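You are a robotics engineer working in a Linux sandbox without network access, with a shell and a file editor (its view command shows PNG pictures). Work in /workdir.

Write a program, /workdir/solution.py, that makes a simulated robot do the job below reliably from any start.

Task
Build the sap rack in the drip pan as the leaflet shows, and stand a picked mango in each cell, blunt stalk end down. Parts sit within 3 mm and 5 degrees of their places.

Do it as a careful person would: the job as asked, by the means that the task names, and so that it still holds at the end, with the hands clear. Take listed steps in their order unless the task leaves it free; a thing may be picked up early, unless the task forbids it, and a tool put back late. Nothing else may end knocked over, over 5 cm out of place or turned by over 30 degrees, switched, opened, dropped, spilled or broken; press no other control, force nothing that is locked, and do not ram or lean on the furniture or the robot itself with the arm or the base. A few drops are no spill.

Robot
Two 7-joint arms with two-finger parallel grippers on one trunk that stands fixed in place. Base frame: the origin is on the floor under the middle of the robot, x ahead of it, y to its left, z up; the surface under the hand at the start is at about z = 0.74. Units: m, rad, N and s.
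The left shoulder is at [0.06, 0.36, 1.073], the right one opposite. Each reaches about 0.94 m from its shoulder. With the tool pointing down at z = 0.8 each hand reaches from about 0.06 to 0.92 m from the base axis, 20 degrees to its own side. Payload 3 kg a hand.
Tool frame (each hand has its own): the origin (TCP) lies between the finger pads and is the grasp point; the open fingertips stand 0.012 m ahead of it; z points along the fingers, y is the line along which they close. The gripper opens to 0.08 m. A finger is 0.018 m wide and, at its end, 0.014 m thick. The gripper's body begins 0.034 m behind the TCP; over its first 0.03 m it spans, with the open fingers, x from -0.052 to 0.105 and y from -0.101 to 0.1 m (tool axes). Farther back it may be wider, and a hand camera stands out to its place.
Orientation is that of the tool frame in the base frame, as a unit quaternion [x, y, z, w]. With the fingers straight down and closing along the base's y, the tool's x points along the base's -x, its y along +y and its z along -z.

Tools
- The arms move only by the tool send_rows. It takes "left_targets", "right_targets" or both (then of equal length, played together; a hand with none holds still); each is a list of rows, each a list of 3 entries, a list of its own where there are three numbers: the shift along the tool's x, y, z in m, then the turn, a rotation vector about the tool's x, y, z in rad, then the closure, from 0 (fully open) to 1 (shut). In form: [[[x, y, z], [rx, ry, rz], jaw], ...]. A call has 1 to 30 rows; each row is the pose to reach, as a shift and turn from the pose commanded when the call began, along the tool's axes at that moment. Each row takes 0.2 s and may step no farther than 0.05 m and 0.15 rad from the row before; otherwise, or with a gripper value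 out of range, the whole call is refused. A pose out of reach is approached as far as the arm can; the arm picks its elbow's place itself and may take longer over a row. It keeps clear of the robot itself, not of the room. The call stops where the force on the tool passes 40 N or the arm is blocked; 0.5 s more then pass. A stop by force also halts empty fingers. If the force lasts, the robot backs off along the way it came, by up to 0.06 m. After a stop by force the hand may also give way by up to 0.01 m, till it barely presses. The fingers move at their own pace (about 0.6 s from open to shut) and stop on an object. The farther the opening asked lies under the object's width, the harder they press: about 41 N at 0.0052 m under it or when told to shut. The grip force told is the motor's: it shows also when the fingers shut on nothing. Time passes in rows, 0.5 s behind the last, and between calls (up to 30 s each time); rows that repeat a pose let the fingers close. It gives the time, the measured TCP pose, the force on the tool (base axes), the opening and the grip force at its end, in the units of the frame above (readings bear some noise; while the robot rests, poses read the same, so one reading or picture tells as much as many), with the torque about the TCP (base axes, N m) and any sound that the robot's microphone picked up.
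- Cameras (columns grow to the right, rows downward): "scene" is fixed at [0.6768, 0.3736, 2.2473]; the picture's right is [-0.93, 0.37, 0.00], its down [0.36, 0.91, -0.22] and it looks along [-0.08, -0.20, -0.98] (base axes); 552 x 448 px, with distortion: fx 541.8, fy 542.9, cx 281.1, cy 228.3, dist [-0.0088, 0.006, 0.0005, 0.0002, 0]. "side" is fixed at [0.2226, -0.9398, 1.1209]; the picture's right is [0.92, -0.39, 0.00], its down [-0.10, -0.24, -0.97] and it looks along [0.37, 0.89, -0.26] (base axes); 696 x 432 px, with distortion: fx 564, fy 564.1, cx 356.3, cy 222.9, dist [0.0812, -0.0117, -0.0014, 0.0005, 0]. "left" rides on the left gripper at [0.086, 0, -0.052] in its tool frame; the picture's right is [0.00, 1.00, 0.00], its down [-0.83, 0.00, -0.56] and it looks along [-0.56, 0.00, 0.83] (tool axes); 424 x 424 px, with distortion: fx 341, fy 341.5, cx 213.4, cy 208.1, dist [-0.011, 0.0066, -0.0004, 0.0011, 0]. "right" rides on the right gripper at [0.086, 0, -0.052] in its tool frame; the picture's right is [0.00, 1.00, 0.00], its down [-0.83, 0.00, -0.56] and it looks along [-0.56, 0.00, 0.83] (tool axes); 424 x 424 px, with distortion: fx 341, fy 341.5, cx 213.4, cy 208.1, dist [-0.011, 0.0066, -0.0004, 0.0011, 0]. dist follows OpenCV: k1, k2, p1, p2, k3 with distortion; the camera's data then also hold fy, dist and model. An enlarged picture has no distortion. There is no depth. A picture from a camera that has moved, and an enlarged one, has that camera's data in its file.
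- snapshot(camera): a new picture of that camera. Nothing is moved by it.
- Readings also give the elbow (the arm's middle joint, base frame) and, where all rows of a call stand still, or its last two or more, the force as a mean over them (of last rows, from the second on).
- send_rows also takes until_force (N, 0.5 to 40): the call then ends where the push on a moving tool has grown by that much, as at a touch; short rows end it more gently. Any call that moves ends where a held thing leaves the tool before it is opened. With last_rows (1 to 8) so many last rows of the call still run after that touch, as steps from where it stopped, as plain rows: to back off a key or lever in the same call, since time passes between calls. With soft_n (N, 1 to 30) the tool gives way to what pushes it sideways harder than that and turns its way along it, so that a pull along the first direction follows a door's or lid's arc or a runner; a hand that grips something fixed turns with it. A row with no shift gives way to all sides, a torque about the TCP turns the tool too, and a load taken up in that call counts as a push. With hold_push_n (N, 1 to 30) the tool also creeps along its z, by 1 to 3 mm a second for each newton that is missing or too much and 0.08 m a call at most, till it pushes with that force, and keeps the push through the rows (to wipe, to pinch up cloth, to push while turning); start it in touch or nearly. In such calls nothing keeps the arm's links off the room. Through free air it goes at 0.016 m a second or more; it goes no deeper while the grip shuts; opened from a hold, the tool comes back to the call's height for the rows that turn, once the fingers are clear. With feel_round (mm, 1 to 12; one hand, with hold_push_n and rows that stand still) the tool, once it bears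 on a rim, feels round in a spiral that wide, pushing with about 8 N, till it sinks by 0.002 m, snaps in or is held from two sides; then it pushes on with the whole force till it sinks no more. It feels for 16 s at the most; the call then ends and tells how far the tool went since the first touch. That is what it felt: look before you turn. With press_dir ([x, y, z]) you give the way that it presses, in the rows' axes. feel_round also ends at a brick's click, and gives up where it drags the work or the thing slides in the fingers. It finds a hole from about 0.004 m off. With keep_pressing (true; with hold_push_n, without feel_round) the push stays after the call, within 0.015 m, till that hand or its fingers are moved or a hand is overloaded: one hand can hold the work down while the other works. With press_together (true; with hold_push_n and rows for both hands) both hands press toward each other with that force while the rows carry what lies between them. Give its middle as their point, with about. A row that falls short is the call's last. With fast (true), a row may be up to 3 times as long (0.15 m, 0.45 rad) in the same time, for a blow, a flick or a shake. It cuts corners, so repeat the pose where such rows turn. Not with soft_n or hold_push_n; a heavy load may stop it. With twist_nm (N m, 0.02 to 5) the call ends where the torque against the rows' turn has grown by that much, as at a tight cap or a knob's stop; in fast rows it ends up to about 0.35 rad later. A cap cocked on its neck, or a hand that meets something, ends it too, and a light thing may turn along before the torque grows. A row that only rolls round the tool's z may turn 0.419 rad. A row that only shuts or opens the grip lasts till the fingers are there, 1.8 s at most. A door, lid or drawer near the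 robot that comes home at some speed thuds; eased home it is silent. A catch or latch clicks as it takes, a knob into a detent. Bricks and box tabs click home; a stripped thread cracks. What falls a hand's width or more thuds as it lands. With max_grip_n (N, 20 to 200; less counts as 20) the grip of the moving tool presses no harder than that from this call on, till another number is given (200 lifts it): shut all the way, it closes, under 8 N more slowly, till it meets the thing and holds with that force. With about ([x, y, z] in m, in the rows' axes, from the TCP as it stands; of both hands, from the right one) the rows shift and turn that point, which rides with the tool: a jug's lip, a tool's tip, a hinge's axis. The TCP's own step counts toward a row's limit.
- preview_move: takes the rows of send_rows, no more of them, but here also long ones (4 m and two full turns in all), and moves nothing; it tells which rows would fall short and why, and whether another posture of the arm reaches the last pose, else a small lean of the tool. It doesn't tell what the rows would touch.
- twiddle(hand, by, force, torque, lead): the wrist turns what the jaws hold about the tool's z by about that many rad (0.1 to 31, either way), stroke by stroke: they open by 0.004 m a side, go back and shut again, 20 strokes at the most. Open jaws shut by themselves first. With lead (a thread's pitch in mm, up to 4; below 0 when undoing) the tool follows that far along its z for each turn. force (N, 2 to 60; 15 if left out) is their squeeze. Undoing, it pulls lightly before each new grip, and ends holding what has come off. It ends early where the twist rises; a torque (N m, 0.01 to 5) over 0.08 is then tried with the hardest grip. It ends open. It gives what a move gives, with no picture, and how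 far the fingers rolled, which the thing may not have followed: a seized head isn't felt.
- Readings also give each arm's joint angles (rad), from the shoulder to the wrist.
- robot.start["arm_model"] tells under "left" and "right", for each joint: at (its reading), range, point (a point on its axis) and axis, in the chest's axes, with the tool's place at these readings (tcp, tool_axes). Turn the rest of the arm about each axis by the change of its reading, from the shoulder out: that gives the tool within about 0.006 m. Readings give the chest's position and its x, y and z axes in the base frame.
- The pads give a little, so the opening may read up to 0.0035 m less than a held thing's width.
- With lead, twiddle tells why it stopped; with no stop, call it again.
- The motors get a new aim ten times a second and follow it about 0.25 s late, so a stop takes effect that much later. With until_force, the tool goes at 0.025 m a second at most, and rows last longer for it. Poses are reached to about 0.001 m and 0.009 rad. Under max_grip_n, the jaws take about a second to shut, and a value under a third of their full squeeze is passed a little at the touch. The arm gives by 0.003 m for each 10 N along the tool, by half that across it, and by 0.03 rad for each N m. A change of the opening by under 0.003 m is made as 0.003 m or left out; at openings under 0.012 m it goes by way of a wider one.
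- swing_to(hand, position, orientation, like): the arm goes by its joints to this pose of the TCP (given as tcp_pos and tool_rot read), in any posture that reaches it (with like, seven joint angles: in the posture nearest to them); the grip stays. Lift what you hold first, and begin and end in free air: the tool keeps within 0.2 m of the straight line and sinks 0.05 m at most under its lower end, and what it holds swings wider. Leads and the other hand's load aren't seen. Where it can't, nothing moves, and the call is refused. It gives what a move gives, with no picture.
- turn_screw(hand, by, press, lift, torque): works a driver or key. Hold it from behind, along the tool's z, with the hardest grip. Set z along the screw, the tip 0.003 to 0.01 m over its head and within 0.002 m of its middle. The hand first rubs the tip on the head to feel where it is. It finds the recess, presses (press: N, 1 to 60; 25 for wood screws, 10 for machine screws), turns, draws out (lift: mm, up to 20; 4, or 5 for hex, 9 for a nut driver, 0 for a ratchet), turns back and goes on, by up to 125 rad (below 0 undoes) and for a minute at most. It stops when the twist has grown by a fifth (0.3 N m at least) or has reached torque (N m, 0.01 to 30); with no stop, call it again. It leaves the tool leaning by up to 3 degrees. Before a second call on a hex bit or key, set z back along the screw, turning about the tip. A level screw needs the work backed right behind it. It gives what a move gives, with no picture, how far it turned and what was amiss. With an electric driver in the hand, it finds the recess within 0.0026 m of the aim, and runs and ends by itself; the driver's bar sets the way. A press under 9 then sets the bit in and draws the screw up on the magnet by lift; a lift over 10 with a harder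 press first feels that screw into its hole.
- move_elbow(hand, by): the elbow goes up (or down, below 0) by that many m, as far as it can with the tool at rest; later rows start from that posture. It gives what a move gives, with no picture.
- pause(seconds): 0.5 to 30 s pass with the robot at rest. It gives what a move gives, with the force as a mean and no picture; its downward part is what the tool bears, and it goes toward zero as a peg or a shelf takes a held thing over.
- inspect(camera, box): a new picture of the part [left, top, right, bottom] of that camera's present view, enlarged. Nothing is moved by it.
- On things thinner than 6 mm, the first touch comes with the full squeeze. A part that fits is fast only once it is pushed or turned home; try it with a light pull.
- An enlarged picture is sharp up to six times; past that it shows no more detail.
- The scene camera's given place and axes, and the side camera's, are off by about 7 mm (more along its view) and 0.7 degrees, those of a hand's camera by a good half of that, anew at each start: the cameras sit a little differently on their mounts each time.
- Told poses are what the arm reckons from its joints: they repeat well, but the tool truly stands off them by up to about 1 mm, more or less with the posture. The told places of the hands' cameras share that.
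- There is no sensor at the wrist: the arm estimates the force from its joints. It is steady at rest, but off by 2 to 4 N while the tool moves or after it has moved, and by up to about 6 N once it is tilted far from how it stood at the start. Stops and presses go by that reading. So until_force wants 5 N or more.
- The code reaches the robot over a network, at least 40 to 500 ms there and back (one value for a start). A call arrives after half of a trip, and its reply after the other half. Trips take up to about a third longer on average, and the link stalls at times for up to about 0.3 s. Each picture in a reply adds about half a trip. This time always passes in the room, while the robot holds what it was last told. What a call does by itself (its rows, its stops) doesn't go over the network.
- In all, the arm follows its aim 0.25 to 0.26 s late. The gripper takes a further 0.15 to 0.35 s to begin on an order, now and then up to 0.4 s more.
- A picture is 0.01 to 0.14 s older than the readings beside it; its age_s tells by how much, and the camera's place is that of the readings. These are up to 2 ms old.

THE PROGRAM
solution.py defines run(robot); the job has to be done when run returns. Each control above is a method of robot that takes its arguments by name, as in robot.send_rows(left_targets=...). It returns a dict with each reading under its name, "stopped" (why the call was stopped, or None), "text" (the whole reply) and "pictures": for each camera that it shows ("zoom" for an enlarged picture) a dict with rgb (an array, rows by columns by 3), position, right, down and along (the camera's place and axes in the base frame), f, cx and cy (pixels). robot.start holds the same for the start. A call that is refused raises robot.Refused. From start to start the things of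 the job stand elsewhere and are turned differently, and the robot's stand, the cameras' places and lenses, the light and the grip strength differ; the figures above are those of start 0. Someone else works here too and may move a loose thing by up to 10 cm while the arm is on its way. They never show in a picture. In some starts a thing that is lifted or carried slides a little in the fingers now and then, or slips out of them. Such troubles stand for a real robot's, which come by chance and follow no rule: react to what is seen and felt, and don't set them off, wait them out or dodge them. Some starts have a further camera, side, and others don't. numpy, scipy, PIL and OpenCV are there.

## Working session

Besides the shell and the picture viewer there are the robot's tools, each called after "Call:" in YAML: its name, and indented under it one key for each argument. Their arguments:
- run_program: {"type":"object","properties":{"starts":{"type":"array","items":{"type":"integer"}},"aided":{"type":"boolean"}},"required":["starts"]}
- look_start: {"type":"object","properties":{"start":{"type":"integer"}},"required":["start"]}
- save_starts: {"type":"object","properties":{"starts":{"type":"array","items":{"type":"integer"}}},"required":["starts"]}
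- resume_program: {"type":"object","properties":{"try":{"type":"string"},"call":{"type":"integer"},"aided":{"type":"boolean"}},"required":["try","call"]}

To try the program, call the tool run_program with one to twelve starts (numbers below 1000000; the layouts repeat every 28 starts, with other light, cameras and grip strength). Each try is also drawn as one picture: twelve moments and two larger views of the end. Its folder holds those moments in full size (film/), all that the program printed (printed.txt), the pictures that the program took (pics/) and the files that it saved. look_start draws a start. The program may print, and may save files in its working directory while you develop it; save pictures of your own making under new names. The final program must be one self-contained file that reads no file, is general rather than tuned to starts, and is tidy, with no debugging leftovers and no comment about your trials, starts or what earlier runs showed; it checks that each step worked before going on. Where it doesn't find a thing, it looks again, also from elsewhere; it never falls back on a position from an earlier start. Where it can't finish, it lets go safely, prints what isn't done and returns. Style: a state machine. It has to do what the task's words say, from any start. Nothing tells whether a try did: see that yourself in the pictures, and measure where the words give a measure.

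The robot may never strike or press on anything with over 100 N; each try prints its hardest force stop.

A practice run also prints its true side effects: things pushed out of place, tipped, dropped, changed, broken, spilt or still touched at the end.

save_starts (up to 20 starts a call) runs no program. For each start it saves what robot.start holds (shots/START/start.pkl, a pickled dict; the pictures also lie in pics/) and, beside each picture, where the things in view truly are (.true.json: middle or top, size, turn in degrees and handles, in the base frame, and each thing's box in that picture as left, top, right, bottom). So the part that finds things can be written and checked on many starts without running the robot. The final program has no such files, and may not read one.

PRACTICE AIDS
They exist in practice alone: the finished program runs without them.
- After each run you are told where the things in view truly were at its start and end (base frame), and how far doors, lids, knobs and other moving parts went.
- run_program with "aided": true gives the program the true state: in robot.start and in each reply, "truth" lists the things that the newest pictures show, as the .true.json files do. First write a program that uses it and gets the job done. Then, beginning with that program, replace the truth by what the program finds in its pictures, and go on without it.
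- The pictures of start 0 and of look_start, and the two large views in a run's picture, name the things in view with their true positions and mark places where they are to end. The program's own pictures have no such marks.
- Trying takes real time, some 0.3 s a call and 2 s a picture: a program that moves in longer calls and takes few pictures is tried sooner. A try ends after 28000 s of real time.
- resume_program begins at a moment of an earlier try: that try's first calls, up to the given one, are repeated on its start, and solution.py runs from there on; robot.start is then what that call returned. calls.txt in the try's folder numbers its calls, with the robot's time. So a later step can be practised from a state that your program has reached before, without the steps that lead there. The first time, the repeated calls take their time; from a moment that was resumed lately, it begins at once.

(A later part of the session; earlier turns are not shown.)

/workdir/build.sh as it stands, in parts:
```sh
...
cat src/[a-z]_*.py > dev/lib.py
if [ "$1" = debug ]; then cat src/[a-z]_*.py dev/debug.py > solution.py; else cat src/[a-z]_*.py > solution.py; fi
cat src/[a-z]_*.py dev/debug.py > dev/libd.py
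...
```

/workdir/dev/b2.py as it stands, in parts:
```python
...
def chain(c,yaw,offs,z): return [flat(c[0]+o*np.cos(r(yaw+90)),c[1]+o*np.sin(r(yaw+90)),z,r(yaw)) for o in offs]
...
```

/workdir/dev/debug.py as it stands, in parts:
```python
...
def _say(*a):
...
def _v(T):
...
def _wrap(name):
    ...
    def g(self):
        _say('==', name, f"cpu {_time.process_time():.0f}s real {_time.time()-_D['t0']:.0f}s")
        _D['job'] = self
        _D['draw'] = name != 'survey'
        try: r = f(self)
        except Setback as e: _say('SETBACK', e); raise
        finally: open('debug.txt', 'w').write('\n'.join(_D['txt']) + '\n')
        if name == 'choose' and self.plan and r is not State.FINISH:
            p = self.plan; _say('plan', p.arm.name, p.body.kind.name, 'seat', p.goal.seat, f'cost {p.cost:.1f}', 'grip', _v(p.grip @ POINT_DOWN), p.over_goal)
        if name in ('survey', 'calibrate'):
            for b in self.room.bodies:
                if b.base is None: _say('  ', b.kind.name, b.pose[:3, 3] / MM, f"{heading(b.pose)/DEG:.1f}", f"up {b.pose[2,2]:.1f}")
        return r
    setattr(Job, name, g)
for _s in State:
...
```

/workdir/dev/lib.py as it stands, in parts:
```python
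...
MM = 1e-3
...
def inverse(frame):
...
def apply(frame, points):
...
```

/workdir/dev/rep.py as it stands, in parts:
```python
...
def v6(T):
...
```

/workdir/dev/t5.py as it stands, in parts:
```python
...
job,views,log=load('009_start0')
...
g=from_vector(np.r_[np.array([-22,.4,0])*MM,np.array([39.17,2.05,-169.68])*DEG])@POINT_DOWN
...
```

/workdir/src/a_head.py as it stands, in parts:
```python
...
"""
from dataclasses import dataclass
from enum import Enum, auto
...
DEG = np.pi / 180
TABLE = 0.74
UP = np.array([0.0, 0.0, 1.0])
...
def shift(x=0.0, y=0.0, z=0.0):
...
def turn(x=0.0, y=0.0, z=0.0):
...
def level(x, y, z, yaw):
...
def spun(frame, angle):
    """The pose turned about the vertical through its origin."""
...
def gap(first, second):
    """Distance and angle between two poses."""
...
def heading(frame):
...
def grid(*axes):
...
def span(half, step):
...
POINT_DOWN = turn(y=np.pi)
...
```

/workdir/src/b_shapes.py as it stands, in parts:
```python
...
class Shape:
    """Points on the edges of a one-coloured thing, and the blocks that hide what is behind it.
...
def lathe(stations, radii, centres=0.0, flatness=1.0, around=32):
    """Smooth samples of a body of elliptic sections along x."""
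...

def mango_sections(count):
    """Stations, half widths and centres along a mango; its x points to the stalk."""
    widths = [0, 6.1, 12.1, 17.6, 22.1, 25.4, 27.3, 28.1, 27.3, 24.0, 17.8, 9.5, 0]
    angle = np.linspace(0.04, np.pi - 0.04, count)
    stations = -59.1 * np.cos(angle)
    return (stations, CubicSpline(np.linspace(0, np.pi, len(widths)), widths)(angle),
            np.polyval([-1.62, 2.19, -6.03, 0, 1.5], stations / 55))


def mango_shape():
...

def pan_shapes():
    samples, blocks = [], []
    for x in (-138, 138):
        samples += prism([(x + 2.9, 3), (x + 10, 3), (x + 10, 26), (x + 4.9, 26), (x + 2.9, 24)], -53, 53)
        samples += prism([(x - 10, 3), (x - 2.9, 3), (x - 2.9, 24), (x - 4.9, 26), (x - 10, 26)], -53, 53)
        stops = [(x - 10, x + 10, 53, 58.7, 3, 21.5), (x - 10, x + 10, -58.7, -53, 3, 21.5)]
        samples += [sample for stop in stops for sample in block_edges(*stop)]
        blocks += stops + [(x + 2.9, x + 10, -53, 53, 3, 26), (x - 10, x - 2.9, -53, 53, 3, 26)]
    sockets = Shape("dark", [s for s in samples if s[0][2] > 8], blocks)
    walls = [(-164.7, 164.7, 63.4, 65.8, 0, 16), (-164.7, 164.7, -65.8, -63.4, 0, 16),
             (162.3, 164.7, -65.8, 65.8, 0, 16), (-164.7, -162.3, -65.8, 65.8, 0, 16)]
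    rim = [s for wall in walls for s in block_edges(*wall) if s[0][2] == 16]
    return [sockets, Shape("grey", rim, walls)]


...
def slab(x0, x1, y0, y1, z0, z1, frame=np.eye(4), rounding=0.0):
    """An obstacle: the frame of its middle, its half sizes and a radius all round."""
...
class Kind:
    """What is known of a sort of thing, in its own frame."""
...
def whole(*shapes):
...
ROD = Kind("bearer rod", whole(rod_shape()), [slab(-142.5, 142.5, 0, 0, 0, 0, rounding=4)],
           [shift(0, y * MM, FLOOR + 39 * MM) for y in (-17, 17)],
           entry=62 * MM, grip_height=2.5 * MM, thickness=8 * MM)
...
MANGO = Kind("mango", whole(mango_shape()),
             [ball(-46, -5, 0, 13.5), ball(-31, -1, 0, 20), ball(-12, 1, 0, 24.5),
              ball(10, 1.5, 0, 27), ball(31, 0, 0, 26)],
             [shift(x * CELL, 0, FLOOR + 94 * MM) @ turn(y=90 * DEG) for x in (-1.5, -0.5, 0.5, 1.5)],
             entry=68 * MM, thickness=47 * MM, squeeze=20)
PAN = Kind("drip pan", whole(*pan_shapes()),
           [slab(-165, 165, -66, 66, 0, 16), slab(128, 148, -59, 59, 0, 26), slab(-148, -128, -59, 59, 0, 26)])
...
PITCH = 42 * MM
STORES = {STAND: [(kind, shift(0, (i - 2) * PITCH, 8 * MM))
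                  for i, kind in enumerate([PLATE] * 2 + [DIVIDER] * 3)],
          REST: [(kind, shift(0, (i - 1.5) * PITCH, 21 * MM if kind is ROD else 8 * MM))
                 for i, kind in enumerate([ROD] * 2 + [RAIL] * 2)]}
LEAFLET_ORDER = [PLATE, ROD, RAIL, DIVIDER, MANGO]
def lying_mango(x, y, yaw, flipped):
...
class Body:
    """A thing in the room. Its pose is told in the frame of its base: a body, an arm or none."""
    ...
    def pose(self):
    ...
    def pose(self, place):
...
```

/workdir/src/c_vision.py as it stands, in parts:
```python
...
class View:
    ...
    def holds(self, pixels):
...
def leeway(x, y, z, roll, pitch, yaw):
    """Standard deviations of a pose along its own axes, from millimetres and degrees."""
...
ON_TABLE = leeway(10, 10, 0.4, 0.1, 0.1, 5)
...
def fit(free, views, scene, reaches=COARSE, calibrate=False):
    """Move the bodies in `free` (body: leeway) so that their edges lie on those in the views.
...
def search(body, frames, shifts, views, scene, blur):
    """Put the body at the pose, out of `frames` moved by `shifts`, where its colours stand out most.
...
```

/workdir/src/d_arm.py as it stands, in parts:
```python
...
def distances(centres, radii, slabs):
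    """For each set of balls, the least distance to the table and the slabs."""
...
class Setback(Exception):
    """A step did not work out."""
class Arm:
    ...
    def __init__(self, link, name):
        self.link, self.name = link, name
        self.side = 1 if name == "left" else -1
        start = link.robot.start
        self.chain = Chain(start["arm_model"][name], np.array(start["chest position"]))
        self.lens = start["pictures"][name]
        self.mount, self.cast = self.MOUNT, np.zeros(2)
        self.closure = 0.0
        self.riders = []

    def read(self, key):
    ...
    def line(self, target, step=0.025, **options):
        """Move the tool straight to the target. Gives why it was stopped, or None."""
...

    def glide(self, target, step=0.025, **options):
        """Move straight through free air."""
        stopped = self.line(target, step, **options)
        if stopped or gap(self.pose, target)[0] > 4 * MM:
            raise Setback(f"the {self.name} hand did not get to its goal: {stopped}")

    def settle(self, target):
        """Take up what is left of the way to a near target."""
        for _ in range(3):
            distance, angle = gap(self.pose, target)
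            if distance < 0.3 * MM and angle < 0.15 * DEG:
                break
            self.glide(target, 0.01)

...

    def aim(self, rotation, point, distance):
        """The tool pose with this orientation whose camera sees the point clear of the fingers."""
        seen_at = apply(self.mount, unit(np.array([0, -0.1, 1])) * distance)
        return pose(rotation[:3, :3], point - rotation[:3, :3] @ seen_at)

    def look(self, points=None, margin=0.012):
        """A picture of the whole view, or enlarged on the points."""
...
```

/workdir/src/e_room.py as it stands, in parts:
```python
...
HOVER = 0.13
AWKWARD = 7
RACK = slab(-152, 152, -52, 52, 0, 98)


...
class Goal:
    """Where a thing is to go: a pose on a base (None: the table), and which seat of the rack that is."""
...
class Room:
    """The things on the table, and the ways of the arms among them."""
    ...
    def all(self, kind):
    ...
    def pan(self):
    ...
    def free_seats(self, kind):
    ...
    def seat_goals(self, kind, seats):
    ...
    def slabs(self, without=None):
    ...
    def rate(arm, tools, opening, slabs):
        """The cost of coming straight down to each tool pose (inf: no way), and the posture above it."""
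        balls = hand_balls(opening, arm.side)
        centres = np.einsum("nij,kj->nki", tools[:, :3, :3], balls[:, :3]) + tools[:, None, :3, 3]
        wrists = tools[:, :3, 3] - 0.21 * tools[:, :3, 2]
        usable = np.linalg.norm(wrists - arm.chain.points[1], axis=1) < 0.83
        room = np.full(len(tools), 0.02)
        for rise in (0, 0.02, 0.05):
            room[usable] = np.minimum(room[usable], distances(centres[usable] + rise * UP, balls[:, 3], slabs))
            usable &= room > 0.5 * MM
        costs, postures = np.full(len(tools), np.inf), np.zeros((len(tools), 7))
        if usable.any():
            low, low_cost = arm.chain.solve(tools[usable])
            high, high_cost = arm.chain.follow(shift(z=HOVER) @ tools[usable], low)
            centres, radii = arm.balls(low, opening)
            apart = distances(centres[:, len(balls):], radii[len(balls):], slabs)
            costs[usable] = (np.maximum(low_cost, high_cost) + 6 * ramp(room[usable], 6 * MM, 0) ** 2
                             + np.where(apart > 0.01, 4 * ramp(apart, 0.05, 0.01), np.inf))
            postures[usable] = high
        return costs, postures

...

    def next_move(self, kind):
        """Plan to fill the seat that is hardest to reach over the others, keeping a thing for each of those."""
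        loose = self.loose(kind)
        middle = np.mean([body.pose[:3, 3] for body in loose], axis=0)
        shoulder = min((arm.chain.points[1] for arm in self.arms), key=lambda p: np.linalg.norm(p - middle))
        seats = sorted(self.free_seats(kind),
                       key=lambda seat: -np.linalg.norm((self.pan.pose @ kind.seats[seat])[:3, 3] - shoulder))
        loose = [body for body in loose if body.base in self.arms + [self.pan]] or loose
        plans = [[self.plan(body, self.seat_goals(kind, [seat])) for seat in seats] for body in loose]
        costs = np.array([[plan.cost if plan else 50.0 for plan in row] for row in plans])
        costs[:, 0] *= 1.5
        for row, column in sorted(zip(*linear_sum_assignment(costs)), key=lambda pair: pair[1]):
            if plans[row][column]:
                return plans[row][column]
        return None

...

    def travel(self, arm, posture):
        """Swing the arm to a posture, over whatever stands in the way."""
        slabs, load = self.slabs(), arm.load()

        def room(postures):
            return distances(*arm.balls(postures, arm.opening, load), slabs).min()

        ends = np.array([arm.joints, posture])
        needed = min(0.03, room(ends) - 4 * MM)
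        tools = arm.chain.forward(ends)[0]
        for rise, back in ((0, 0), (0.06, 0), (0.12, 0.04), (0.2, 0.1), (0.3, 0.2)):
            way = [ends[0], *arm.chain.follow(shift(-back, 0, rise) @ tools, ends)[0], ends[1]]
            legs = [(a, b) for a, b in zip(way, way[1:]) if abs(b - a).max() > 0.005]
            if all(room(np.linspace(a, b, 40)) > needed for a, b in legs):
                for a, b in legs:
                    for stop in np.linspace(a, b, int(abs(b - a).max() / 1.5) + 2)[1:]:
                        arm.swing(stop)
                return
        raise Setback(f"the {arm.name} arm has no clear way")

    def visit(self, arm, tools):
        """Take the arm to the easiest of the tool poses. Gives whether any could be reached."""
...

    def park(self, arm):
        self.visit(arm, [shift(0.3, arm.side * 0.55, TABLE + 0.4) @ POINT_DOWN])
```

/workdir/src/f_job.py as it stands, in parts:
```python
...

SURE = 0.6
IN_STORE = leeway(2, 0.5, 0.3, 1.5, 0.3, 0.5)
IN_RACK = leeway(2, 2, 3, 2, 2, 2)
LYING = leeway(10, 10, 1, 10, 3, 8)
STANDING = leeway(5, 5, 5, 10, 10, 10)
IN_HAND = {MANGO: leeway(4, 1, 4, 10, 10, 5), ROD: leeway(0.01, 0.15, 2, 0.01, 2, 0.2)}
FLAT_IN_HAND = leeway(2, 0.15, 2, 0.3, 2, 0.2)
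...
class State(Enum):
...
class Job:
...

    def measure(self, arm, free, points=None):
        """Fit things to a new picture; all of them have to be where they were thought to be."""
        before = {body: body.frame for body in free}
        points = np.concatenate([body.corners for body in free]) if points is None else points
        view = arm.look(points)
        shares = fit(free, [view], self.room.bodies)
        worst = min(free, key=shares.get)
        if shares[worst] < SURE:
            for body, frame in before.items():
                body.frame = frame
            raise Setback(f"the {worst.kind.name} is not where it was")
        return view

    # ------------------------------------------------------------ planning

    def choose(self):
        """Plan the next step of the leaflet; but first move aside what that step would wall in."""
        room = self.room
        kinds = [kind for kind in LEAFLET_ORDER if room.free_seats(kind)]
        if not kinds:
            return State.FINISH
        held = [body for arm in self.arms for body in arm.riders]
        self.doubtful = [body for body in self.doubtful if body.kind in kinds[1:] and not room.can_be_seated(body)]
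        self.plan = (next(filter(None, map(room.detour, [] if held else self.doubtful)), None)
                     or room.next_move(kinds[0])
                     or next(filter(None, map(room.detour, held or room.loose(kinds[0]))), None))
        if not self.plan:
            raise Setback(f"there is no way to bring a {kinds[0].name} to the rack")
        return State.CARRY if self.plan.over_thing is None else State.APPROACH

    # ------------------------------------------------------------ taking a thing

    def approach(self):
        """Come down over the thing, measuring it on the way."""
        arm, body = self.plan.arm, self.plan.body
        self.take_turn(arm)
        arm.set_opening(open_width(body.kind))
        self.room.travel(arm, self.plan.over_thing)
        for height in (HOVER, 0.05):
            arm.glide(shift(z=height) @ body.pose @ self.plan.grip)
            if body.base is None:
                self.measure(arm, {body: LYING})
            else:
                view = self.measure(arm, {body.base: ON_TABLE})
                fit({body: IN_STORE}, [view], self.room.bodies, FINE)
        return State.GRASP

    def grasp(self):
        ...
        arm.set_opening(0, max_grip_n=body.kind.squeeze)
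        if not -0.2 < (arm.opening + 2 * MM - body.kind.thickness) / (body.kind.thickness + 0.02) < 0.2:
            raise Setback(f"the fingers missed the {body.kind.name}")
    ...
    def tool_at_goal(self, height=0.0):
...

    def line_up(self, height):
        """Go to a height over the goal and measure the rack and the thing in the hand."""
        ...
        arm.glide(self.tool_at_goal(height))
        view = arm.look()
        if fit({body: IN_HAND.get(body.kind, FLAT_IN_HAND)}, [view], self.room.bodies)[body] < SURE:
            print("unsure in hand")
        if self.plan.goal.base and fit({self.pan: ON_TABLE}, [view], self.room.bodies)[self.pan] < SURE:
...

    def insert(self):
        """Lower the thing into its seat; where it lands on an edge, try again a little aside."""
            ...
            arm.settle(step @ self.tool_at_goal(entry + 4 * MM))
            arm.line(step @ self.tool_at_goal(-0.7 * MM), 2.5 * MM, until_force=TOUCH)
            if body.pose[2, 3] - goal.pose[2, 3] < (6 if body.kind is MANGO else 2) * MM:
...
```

View /workdir/dev/m.png

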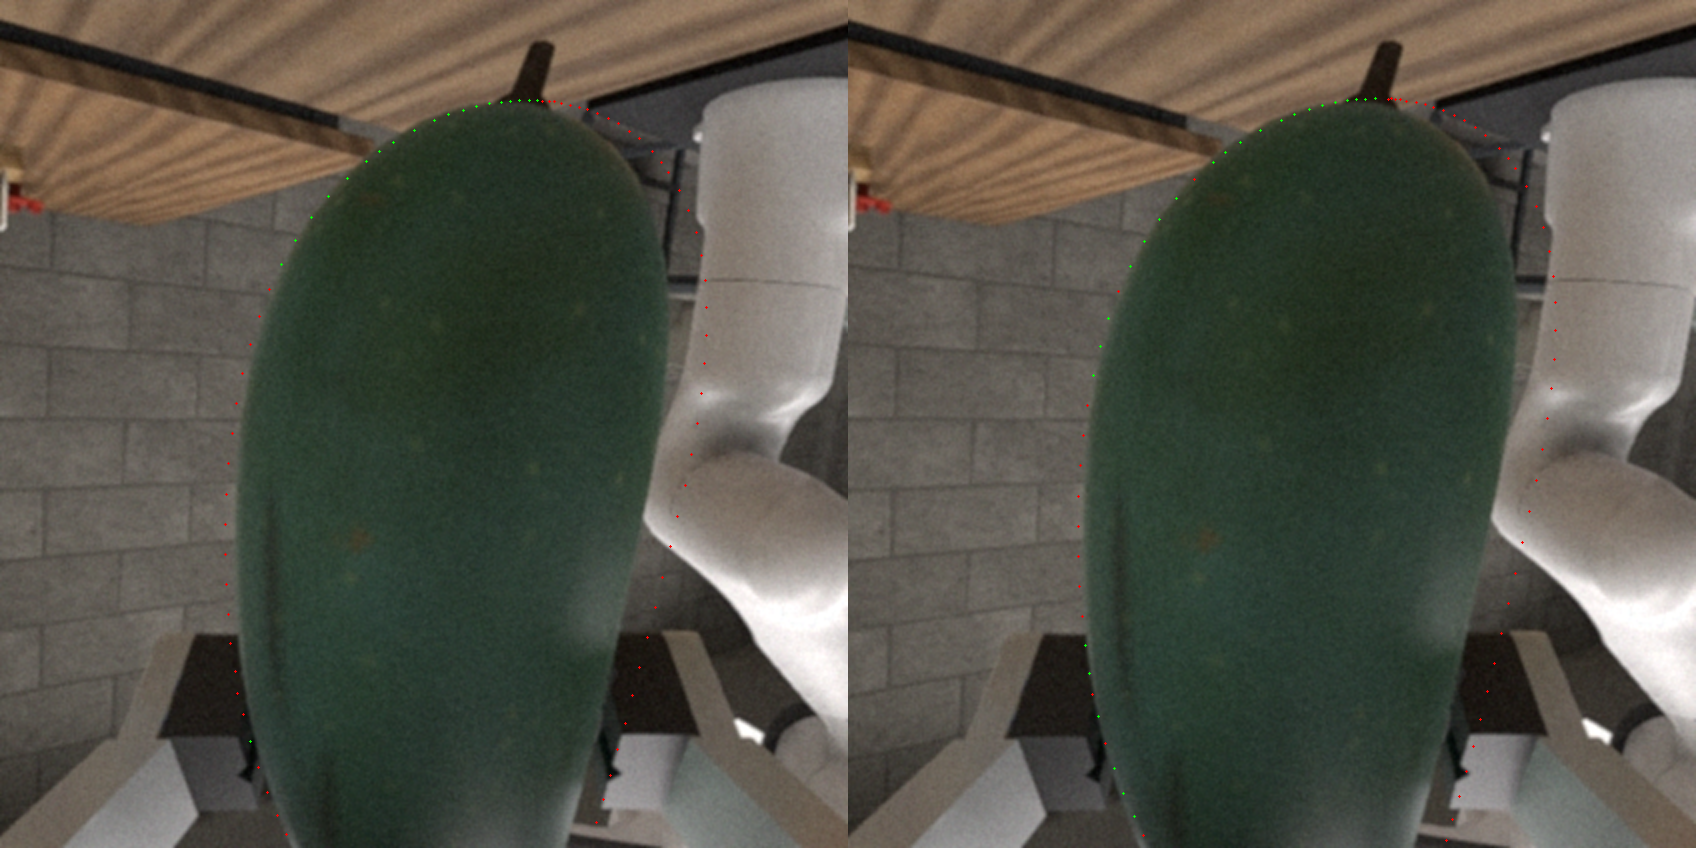

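```bash
cd /workdir && cat >> dev/t5.py <<'E'
print('nominal centre in tool',inverse(g)[:3,3]/MM,'axis',inverse(g)[:3,0])
for k in (332,334):
    t=[t for t in log[k-1][2]['truth'] if 'mango' in t['name'] and t['centre'][2]>0.8][0]
    T=views[k].tool; print(k,'true centre in tool',apply(inverse(T),t['centre'])/MM, 'down in tool',-T[2,:3], t['box'], 'tool',T[:3,3]/MM)
for k in (317,):
    T=views[k].tool
    for t in log[k-1][2]['truth']:
        if 'mango' in t['name']: print(t['centre'],t.get('box'),t['size'])
r=log[324][2]; T=pose(Rotation.from_quat(r['right_tool_rot']).as_matrix(),r['right_tcp_pos']); print(apply(inverse(T),[0.732,-0.422,0.7635])/MM, T[:3,2])
E
python3 dev/t5.py | tail -9
```

```text
0.772151897296686 [ 4.85  0.53 -5.81 -0.01 12.3   0.05]
0.7901234567901234 [ 2.58  0.59 -6.13 -0.99  5.76  1.44]
0.34673822147202915 [ 0.17 -0.63 -0.13 -0.09  0.05  0.86]
nominal centre in tool [19.63  2.7   9.57] axis [0.89 0.1  0.44]Traceback (most recent call last):
  File "/workdir/dev/t5.py", line 19, in <module>
    T=views[k].tool; print(k,'true centre in tool',apply(inverse(T),t['centre'])/MM, 'down in tool',-T[2,:3], t['box'], 'tool',T[:3,3]/MM)
                                                                                                              ~^^^^^^^
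KeyError: 'box'
```

```bash
cd /workdir && sed -i "s/, t\['box'\], 'tool'/, 'tool'/" dev/t5.py && python3 dev/t5.py | tail -8
```

```text
nominal centre in tool [19.63  2.7   9.57] axis [0.89 0.1  0.44]
332 true centre in tool [20.31  1.4  10.32] down in tool [0.89 0.11 0.44] tool [549.3 104.2 991.8]
334 true centre in tool [19.51  0.97 10.01] down in tool [0.81 0.1  0.58] tool [550.1 101.6 942.7]
[0.695, -0.232, 0.763] None [0.118, 0.056, 0.05]
[0.677, -0.324, 0.763] None [0.118, 0.056, 0.05]
[0.732, -0.422, 0.763] None [0.118, 0.056, 0.05]
[0.688, 0.05, 0.763] None [0.118, 0.056, 0.05]
[19.23  2.22  9.3 ] [ 0.52  0.18 -0.84]
```

```bash
cd /workdir
cat > dev/t6.py <<'E'
exec(open('dev/t5.py').read().split("b=Body(MANGO")[0])
for sy,sz,sx in ((1,1,1),(.92,1,1),(.9,1,1),(.88,1,1),(.9,1.03,1.03),(.88,1.03,1.03),(.9,1.05,1),(.86,1.05,1.05)):
    st,w,c=mango_sections(48)
    K=Kind('m',whole(Shape('green',lathe(st*sx,w*sy,c*sy,flatness=0.862*sz/sy,around=40))),MANGO.slabs)
    out=[]
    for k in (332,334):
        b=Body(K,inverse(g),arm); views[k].nudge=np.eye(4)
        out+=[round(fit({b:leeway(3,1,3,4,5,4)},[views[k]],[])[b],2),v6(g@b.frame)]
    print(sy,sz,sx,*out)
E
python3 dev/t6.py
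```

```text
1 1 1 0.81 [ 4.21  0.72 -6.36 -1.13  9.89  0.16] 0.73 [ 3.6   0.69 -6.34 -0.87  8.9   0.52]
0.92 1 1 0.84 [-0.11  0.99 -1.57  1.55 -0.25  1.79] 0.7 [-0.25  1.02 -1.71  1.72 -0.93  1.74]
0.9 1 1 0.84 [-0.95  1.04 -0.22  1.52 -2.04  2.18] 0.71 [-0.87  1.19 -0.19  1.03 -1.85  1.72]
0.88 1 1 0.88 [-1.68  1.1   1.09  1.57 -3.47  2.52] 0.76 [-1.71  1.22  0.42  2.68 -5.59  2.44]
0.9 1.03 1.03 0.86 [-2.9   0.99 -1.09  1.13 -4.04  2.5 ] 0.68 [-2.86  1.22 -0.72 -2.2  -3.52  1.81]
0.88 1.03 1.03 0.88 [-3.58  0.98  0.1   2.21 -5.78  3.07] 0.66 [-3.48  1.23  0.44 -3.03 -4.98  2.01]
0.9 1.05 1 0.87 [-0.9   1.07 -0.57  1.21 -2.01  2.13] 0.74 [-0.85  1.17 -0.77  1.24 -2.36  1.88]
0.86 1.05 1.05 0.83 [-5.42  0.96  0.54  2.15 -8.98  3.63] 0.6 [-5.19  1.36  0.44  1.98 -8.75  2.69]
```

```bash
cd /workdir && python3 - <<'E'
p='src/b_shapes.py'; s=open(p).read()
a=s.index("def mango_sections"); b=s.index("def pan_shapes")
s=s[:a]+'''def mango_shape(squash=1.0):
    """A mango; its x points to the stalk, and a grip squashes it along y."""
    widths = [0, 6.1, 12.1, 17.6, 22.1, 25.4, 27.3, 28.1, 27.3, 24.0, 17.8, 9.5, 0]
    angle = np.linspace(0.04, np.pi - 0.04, 48)
    stations = -59.1 * np.cos(angle)
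    radii = CubicSpline(np.linspace(0, np.pi, len(widths)), widths)(angle)
    centres = np.polyval([-1.62, 2.19, -6.03, 0, 1.5], stations / 55)
    return Shape("green", lathe(stations, squash * radii, squash * centres, 0.862 / squash, around=40),
                 [(-48, 52, -14, 6, -8, 8), (-28, 42, -17, 17, -13, 13), (-8, 28, -22, 24, -9, 9),
                  (-8, 28, -10, 12, -20, 20)])


'''+s[b:]
s=s.replace('''PAN = Kind("drip pan"''','''GRIPPED_MANGO = replace(MANGO, pieces=whole(mango_shape(squash=0.91)))
PAN = Kind("drip pan"''')
open(p,'w').write(s)
p='src/a_head.py'; s=open(p).read()
s=s.replace("import dataclass","import dataclass, replace")
open(p,'w').write(s)

p='src/d_arm.py'; s=open(p).read()
s=s.replace('''    def glide(self, target, step=0.025, **options):
        """Move straight through free air."""
        stopped = self.line(target, step, **options)
        if stopped or gap(self.pose, target)[0] > 4 * MM:
            raise Setback(f"the {self.name} hand did not get to its goal: {stopped}")
''','''    def glide(self, target, step=0.025, **options):
        """Move straight through free air. A first stop at a light touch may be noise in the force."""
        for _ in range(2 if options else 1):
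            stopped = self.line(target, step, **options)
            if gap(self.pose, target)[0] < 3 * MM:
                return
        raise Setback(f"the {self.name} hand did not get to its goal: {stopped}")
''')
s=s.replace("if distance < 0.3 * MM and angle < 0.15 * DEG:","if distance < 0.35 * MM and angle < 0.2 * DEG:")
s=s.replace('''    def aim(self''','''    def holds(self, kind):
        """Whether the fingers are shut on a thing as thick as this."""
        return self.closure == 1 and abs(self.opening - kind.thickness) < 0.2 * kind.thickness + 1.5 * MM

    def aim(self''')
open(p,'w').write(s)

p='src/e_room.py'; s=open(p).read()
a=s.index("    def next_move(self, kind):"); b=s.index("    def travel(self")
s=s[:a]+'''    def seat_order(self, kind):
        """The free seats, those first that the arm would have to reach over the others for."""
        middle = np.median([body.pose[:3, 3] for body in self.loose(kind)], axis=0)
        shoulder = min((arm.shoulder for arm in self.arms), key=lambda p: np.linalg.norm(p - middle))
        along = apply(inverse(self.pan.pose), shoulder)
        return sorted(self.free_seats(kind), key=lambda seat: kind.seats[seat][:2, 3] @ along[:2])

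    def foreseen(self, kind, filled=()):
        """The room once the steps before this kind's are done and these of its seats are filled."""
        later = Room(self.arms, [b for b in self.bodies if b.kind not in LEAFLET_ORDER or b.seat is not None])
        for earlier in LEAFLET_ORDER[:LEAFLET_ORDER.index(kind)]:
            later.bodies += [Body(earlier, earlier.seats[seat], self.pan) for seat in self.free_seats(earlier)]
        later.bodies += [Body(kind, kind.seats[seat], self.pan) for seat in filled]
        return later

    def cost_to_seat(self, body, seats, filled=()):
        plan = self.foreseen(body.kind, filled).plan(body, self.seat_goals(body.kind, seats))
        return plan.cost if plan else NO_WAY

    def next_move(self, kind):
        """Plan to fill the next seat, with a thing that the later seats can do without."""
        loose = self.loose(kind)
        loose = [body for body in loose if body.base in self.arms + [self.pan]] or loose
        seats = self.seat_order(kind)
        plans = [self.plan(body, self.seat_goals(kind, seats[:1])) for body in loose]
        if not any(plans):
            return next(filter(None, (self.detour(body, seats[:1]) for body in loose)), None)
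        costs = [[plan.cost if plan else 10 * NO_WAY]
                 + [self.cost_to_seat(body, [seat], seats[:i]) for i, seat in enumerate(seats[:len(loose)]) if i]
                 for body, plan in zip(loose, plans)]
        return plans[linear_sum_assignment(np.transpose(costs))[1][0]]

    def spare_places(self, body):
        """The empty slots of its store or, for a mango, free spots on the table; the best come first."""
        if body.kind is not MANGO:
            store = next(b for b in self.bodies if body.kind in dict(STORES.get(b.kind, ())))
            return [Goal(store, spun(frame, angle)) for kind, frame in STORES[store.kind] for angle in (0, np.pi)
                    if (kind is ROD) == (body.kind is ROD)
                    and all(gap(frame, other.frame)[0] > PITCH / 2 for other in store.riders)]
        spots = grid(np.arange(0.36, 0.77, 0.08), span(0.56, 0.08), [TABLE + 0.05])
        raised = [(shift(z=1) @ frame, half, rounding) for frame, half, rounding in self.slabs(without=body)]
        room = distances(spots[:, None] + UP, 0, raised)
        merit = np.minimum(room, 0.14) - 0.1 * np.linalg.norm(spots - body.pose[:3, 3], axis=1)
        return [Goal(None, lying_mango(x, y, np.arctan2(y - arm.shoulder[1], x), self.side_down(body)))
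                for x, y, _ in spots[[i for i in np.argsort(-merit) if room[i] > 0.09][:15]] for arm in self.arms]

    @staticmethod
    def side_down(mango):
        """Whether the mango lies, or lay, on its other side."""
        return (mango.frame[2, 2] > 0) if isinstance(mango.base, Arm) else (mango.pose[2, 2] < 0)

    def detour(self, body, seats):
        """Plan to put a thing down at a place from where it can be brought to one of the seats."""
        best, least = None, NO_WAY
        for goal in self.spare_places(body):
            plan = self.plan(body, [goal])
            cost = plan and plan.cost + self.cost_to_seat(Body(body.kind, goal.pose), seats)
            if plan and cost < least:
                best, least = plan, cost
                if cost < AWKWARD:
                    break
        return best

'''+s[b:]
s=s.replace("AWKWARD = 7\nRACK = slab(-152, 152, -52, 52, 0, 98)\n","AWKWARD = 7\nNO_WAY = 50.0\n")
s=s.replace("arm.chain.points[1]","arm.shoulder")
s=s.replace('''    def park(self, arm):''','''    def overlook(self, arm, body, distance):
        """Look down on a long thing so that it lies across the picture. Gives the view."""
        target = body.pose[:3, 3] + 0.06 * UP
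        tools = [arm.aim(turn(z=heading(body.pose) + roll * DEG) @ POINT_DOWN, target, distance)
                 for roll in (-120, -90, -60, 60, 90, 120)]
        if not self.visit(arm, tools):
            raise Setback(f"the {arm.name} camera can't be brought over the {body.kind.name}")
        return arm.look()

    def park(self, arm):''')
open(p,'w').write(s)
p='src/d_arm.py'; s=open(p).read()
s=s.replace('''        self.lens =''','''        self.shoulder = self.chain.points[1]
        self.lens =''')
open(p,'w').write(s)

p='src/f_job.py'; s=open(p).read()
a=s.index("    def choose(self):"); b=s.index("    # ------------------------------------------------------------ taking a thing")
s=s[:a]+'''    def choose(self):
        """Plan the next step of the leaflet; but first move aside what the rack would wall in."""
        room = self.room
        kinds = [kind for kind in LEAFLET_ORDER if room.free_seats(kind)]
        if not kinds:
            return State.FINISH
        if not room.loose(kinds[0]):
            raise Setback(f"a {kinds[0].name} is missing")
        self.doubtful = [body for body in self.doubtful if body.kind in kinds[1:]
                         and room.cost_to_seat(body, room.free_seats(body.kind)) > AWKWARD]
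        detours = (room.detour(body, room.free_seats(body.kind)) for body in self.doubtful
                   if not any(arm.riders for arm in self.arms))
        self.plan = next(filter(None, detours), None) or room.next_move(kinds[0])
        if not self.plan:
            raise Setback(f"there is no way to bring a {kinds[0].name} to the rack")
        self.doubtful = [body for body in self.doubtful if body is not self.plan.body]
        return State.CARRY if self.plan.over_thing is None else State.APPROACH

'''+s[b:]
s=s.replace('''        if not -0.2 < (arm.opening + 2 * MM - body.kind.thickness) / (body.kind.thickness + 0.02) < 0.2:''','''        if not arm.holds(body.kind):''')
a=s.index("    def line_up(self, height):"); b=s.index("    def insert(self):")
s=s[:a]+'''    def measure_load(self, view):
        """Find how the thing lies in the fingers."""
        arm, body = self.plan.arm, self.plan.body
        if not arm.holds(body.kind):
            raise Setback(f"the {body.kind.name} has slipped out of the fingers")
        load = Body(GRIPPED_MANGO if body.kind is MANGO else body.kind, body.frame, arm)
        if fit({load: IN_HAND.get(body.kind, FLAT_IN_HAND)}, [view], [])[load] < SURE:
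            print("unsure in hand")
        body.frame = load.frame

    def line_up(self, height):
        """Go to a height over the goal and measure the thing in the hand and what is to take it."""
        arm, body, goal = self.plan.arm, self.plan.body, self.plan.goal
        arm.glide(self.tool_at_goal(height))
        view = arm.look()
        self.measure_load(view)
        if body.kind is not MANGO:
            self.confirm({goal.base: ON_TABLE}, [view])

    def carry(self):
        arm, body, goal = self.plan.arm, self.plan.body, self.plan.goal
        if body.kind is MANGO and goal.base:
            self.confirm({self.pan: ON_TABLE}, [self.room.overlook(arm, self.pan, 0.3)])
        self.room.travel(arm, self.plan.over_goal)
        self.line_up(HOVER)
        return State.INSERT

'''+s[b:]
a=s.index("    def measure(self, arm, free"); b=s.index("    # ------------------------------------------------------------ planning")
s=s[:a]+'''    def confirm(self, free, views):
        """Fit things to new pictures; all of them have to be about where they were thought to be."""
        before = {body: body.frame for body in free}
        shares = fit(free, views, self.room.bodies)
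        worst = min(free, key=shares.get)
        if shares[worst] < SURE:
            for body, frame in before.items():
                body.frame = frame
            raise Setback(f"the {worst.kind.name} is not where it was")

'''+s[b:]
s=s.replace('''            if body.base is None:
                self.measure(arm, {body: LYING})
            else:
                view = self.measure(arm, {body.base: ON_TABLE})
''','''            view = arm.look((body.base or body).corners)
            if body.base is None:
                self.confirm({body: LYING}, [view])
            else:
                self.confirm({body.base: ON_TABLE}, [view])
''')
s=s.replace("MANGO: leeway(4, 1, 4, 10, 10, 5)","MANGO: leeway(3, 1, 2, 3, 3, 3)").replace("SURE = 0.6","SURE = 0.45")
s=s.replace('''        view = arm.look()
        fit({body: STANDING if body.kind is MANGO else IN_RACK}, [view], self.room.bodies)
''','''        if goal.base is not self.pan:
            return State.CHOOSE
        views = [] if body.kind is MANGO else [arm.look()]
        views.append(self.room.overlook(arm, self.pan, 0.3))
        if body.kind is MANGO:
            place = body.pose
            frames = [shift(*place[:3, 3] - 0.035 * UP) @ turn(x * DEG, y * DEG) @ shift(z=0.035) @ pose(place[:3, :3])
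                      for x, y in grid(span(21, 7), span(21, 7))]
            search(body, frames, grid(span(4 * MM, 2 * MM), span(4 * MM, 2 * MM), [0]), views, self.room.bodies, 2 * MM)
        fit({self.pan: ON_TABLE, body: STANDING if body.kind is MANGO else IN_RACK}, views, self.room.bodies)
''')
s=s.replace("-0.7 * MM), 2.5 * MM","-(3 if body.kind is MANGO else 0.7) * MM), 2.5 * MM")
open(p,'w').write(s)

p='dev/debug.py'; s=open(p).read()
s=s.replace('''    finally:
        open('debug.txt', 'w')''','''    finally:
        if 'truth' in robot.start:
            _T = robot.snapshot(camera='scene')['truth']
            _p = [t for t in _T if t['name'] == 'drip pan']
            if _p:
                _P = inverse(level(*_p[0]['centre'][:2], TABLE, _p[0]['yaw'] * DEG))
                _say('TRUTH', '; '.join(f"{t['name'].split()[-1]} {np.round(apply(_P, t['centre']) / MM).astype(int)} y{(t['yaw'] - _p[0]['yaw'] + 180) % 360 - 180:.0f} t{t['tilt']} h{(t['foot_top_z'][1]-t['foot_top_z'][0])/MM:.0f}" for t in _T if t['name'].split()[-1] in ('plate', 'rod', 'rail', 'divider', 'mango')))
        open('debug.txt', 'w')''')
s=s.replace("""f'cost {p.cost:.1f}', 'grip', _v(p.grip @ POINT_DOWN), p.over_goal)""","""f'cost {p.cost:.1f}', 'lean', round(np.degrees(np.arcsin(p.grip[0, 2]))), 'x', round(p.grip[0, 3] / MM), 'camx', round(p.grip[0, 0], 1), 'az', round(np.degrees(np.arctan2(p.goal.frame[1, 1], p.goal.frame[0, 1]))), p.over_goal)
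        if name == 'check' and self.plan.goal.base:
            b = self.plan.body
            if b.kind is MANGO: _say('mango in pan', b.frame[:3, 3] / MM, 'axis', b.frame[:3, 0], f'lean {np.degrees(np.arccos(-b.frame[2, 0])):.0f}')""")
open(p,'w').write(s)
E
./build.sh debug; export OMP_NUM_THREADS=1; (python3 dev/feas.py 6 8 18 0 1 2 3 4 5 7 > dev/o1.txt 2>&1 &) ; (python3 dev/feas.py 9 10 11 12 13 14 15 16 17 19 > dev/o2.txt 2>&1 &)
```

```text
(no output)
```

Call:
run_program:
  starts: [0,4,14]
  aided: true

```text
start 0: the program ran to its end; ended at 538 s after 362 calls; force stops 0; side effects: none; picture: runs/010_start0/film.png
truly, at the start (base frame, m): drip pan middle [0.527, 0.002, 0.753], turned 78.0 degrees; end plate middle [0.5, -0.352, 0.795], turned 35.0 degrees; end plate middle [0.524, -0.387, 0.795], turned 35.0 degrees; cell divider middle [0.428, -0.249, 0.766], turned 35.0 degrees; cell divider middle [0.452, -0.283, 0.766], turned 35.0 degrees; cell divider middle [0.476, -0.318, 0.766], turned 35.0 degrees; bearer rod middle [0.566, 0.362, 0.761], turned -88.0 degrees; side rail middle [0.65, 0.365, 0.766], turned -88.0 degrees; bearer rod middle [0.608, 0.363, 0.761], turned -88.0 degrees; side rail middle [0.692, 0.367, 0.766], turned -88.0 degrees; picked mango middle [0.695, -0.232, 0.763], turned 1.0 degrees; picked mango middle [0.677, -0.324, 0.763], turned -5.0 degrees; picked mango middle [0.732, -0.422, 0.763], turned 17.0 degrees; picked mango middle [0.688, 0.05, 0.763], turned -91.0 degrees; rail rest middle [0.629, 0.364, 0.751], turned -88.0 degrees; plate stand middle [0.476, -0.318, 0.75], turned -55.0 degrees
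truly, at the end (base frame, m): drip pan middle [0.527, 0.002, 0.753], turned 78.0 degrees; end plate middle [0.497, -0.133, 0.792], turned -12.0 degrees; end plate middle [0.556, 0.137, 0.792], turned 168.0 degrees; cell divider middle [0.527, 0.002, 0.821], turned 168.0 degrees; cell divider middle [0.541, 0.069, 0.821], turned 168.0 degrees; cell divider middle [0.512, -0.065, 0.821], turned 168.0 degrees; bearer rod middle [0.544, -0.001, 0.784], turned -102.0 degrees; side rail middle [0.56, -0.005, 0.821], turned -102.0 degrees; bearer rod middle [0.51, 0.005, 0.784], turned -102.0 degrees; side rail middle [0.493, 0.009, 0.821], turned -102.0 degrees; picked mango middle [0.695, -0.232, 0.763], turned 1.0 degrees; picked mango middle [0.677, -0.324, 0.763], turned -5.0 degrees; picked mango middle [0.732, -0.422, 0.763], turned 17.0 degrees; picked mango middle [0.375, 0.245, 0.763], turned 45.0 degrees
grasp: the left hand did not get to its goal: stopped in row 2 (left hand): the force on the tool changed by as much as was asked; the commanded pose now lies on the row's line, as far along as the tool got

start 4: the program ran to its end; ended at 598 s after 439 calls; force stops 0; side effects: sap mango broken; sap mango broken; sap mango is still touched; picture: runs/010_start4/film.png
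truly, at the start (base frame, m): drip pan middle [0.422, -0.014, 0.753], turned 146.0 degrees; end plate middle [0.459, -0.385, 0.795], turned -28.0 degrees; end plate middle [0.439, -0.422, 0.795], turned -28.0 degrees; cell divider middle [0.519, -0.275, 0.766], turned -28.0 degrees; cell divider middle [0.499, -0.312, 0.766], turned -28.0 degrees; cell divider middle [0.479, -0.348, 0.766], turned -28.0 degrees; bearer rod middle [0.444, 0.32, 0.761], turned -62.0 degrees; side rail middle [0.518, 0.36, 0.766], turned -62.0 degrees; bearer rod middle [0.481, 0.34, 0.761], turned -62.0 degrees; side rail middle [0.555, 0.38, 0.766], turned -62.0 degrees; picked mango middle [0.712, -0.219, 0.763], turned -8.0 degrees; picked mango middle [0.683, -0.317, 0.763], turned -15.0 degrees; picked mango middle [0.667, -0.435, 0.763], turned 11.0 degrees; picked mango middle [0.7, -0.098, 0.763], turned -81.0 degrees; plate stand middle [0.479, -0.348, 0.75], turned -118.0 degrees; rail rest middle [0.5, 0.35, 0.751], turned -62.0 degrees
truly, at the end (base frame, m): drip pan middle [0.422, -0.014, 0.753], turned 146.0 degrees; end plate middle [0.535, -0.092, 0.792], turned 56.0 degrees; end plate middle [0.307, 0.062, 0.792], turned 56.0 degrees; cell divider middle [0.478, -0.053, 0.822], turned 56.0 degrees; cell divider middle [0.364, 0.024, 0.822], turned 56.0 degrees; cell divider middle [0.421, -0.015, 0.822], turned 56.0 degrees; bearer rod middle [0.41, -0.029, 0.784], turned -34.0 degrees; side rail middle [0.44, 0.014, 0.821], turned -34.0 degrees; bearer rod middle [0.432, -0.001, 0.784], turned -34.0 degrees; side rail middle [0.402, -0.044, 0.822], turned -34.0 degrees; picked mango middle [0.327, -0.552, 1.137], turned -10.0 degrees; picked mango middle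 [0.503, -0.065, 0.836], turned -39.0 degrees; picked mango middle [0.392, 0.004, 0.838], turned -18.0 degrees; picked mango middle [0.449, -0.044, 0.839], turned 99.0 degrees
unsure in hand
unsure in hand
unsure in hand
carry: swing_to was refused: it found no way there; nothing moved

start 14: the program ran to its end; ended at 736 s after 459 calls; force stops 0; side effects: sap mango broken; sap mango broken; picture: runs/010_start14/film.png
truly, at the start (base frame, m): drip pan middle [0.405, 0.096, 0.753], turned -140.0 degrees; end plate middle [0.505, -0.257, 0.795], turned 2.0 degrees; end plate middle [0.506, -0.299, 0.795], turned 2.0 degrees; cell divider middle [0.501, -0.132, 0.766], turned 2.0 degrees; cell divider middle [0.502, -0.174, 0.766], turned 2.0 degrees; cell divider middle [0.503, -0.216, 0.766], turned 2.0 degrees; bearer rod middle [0.455, 0.462, 0.761], turned -99.0 degrees; side rail middle [0.538, 0.449, 0.766], turned -99.0 degrees; bearer rod middle [0.496, 0.456, 0.761], turned -99.0 degrees; side rail middle [0.58, 0.442, 0.766], turned -99.0 degrees; picked mango middle [0.767, -0.119, 0.763], turned 5.0 degrees; picked mango middle [0.753, -0.211, 0.763], turned 5.0 degrees; picked mango middle [0.784, -0.3, 0.763], turned -2.0 degrees; picked mango middle [0.735, 0.138, 0.763], turned -120.0 degrees; plate stand middle [0.503, -0.216, 0.75], turned -88.0 degrees; rail rest middle [0.518, 0.452, 0.751], turned -99.0 degrees
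truly, at the end (base frame, m): drip pan middle [0.405, 0.096, 0.753], turned -140.0 degrees; end plate middle [0.511, 0.185, 0.792], turned 130.0 degrees; end plate middle [0.3, 0.008, 0.792], turned 130.0 degrees; cell divider middle [0.406, 0.097, 0.822], turned 130.0 degrees; cell divider middle [0.353, 0.053, 0.822], turned 130.0 degrees; cell divider middle [0.458, 0.141, 0.822], turned 130.0 degrees; bearer rod middle [0.415, 0.082, 0.784], turned -140.0 degrees; side rail middle [0.428, 0.07, 0.822], turned -140.0 degrees; bearer rod middle [0.393, 0.109, 0.784], turned -140.0 degrees; side rail middle [0.383, 0.123, 0.821], turned -140.0 degrees; picked mango middle [0.328, 0.029, 0.839], turned -148.0 degrees; picked mango middle [0.489, 0.159, 0.838], turned 110.0 degrees; picked mango middle [0.438, 0.113, 0.838], turned 105.0 degrees; picked mango middle [0.382, 0.075, 0.84], turned -48.0 degrees
unsure in hand
unsure in hand
```

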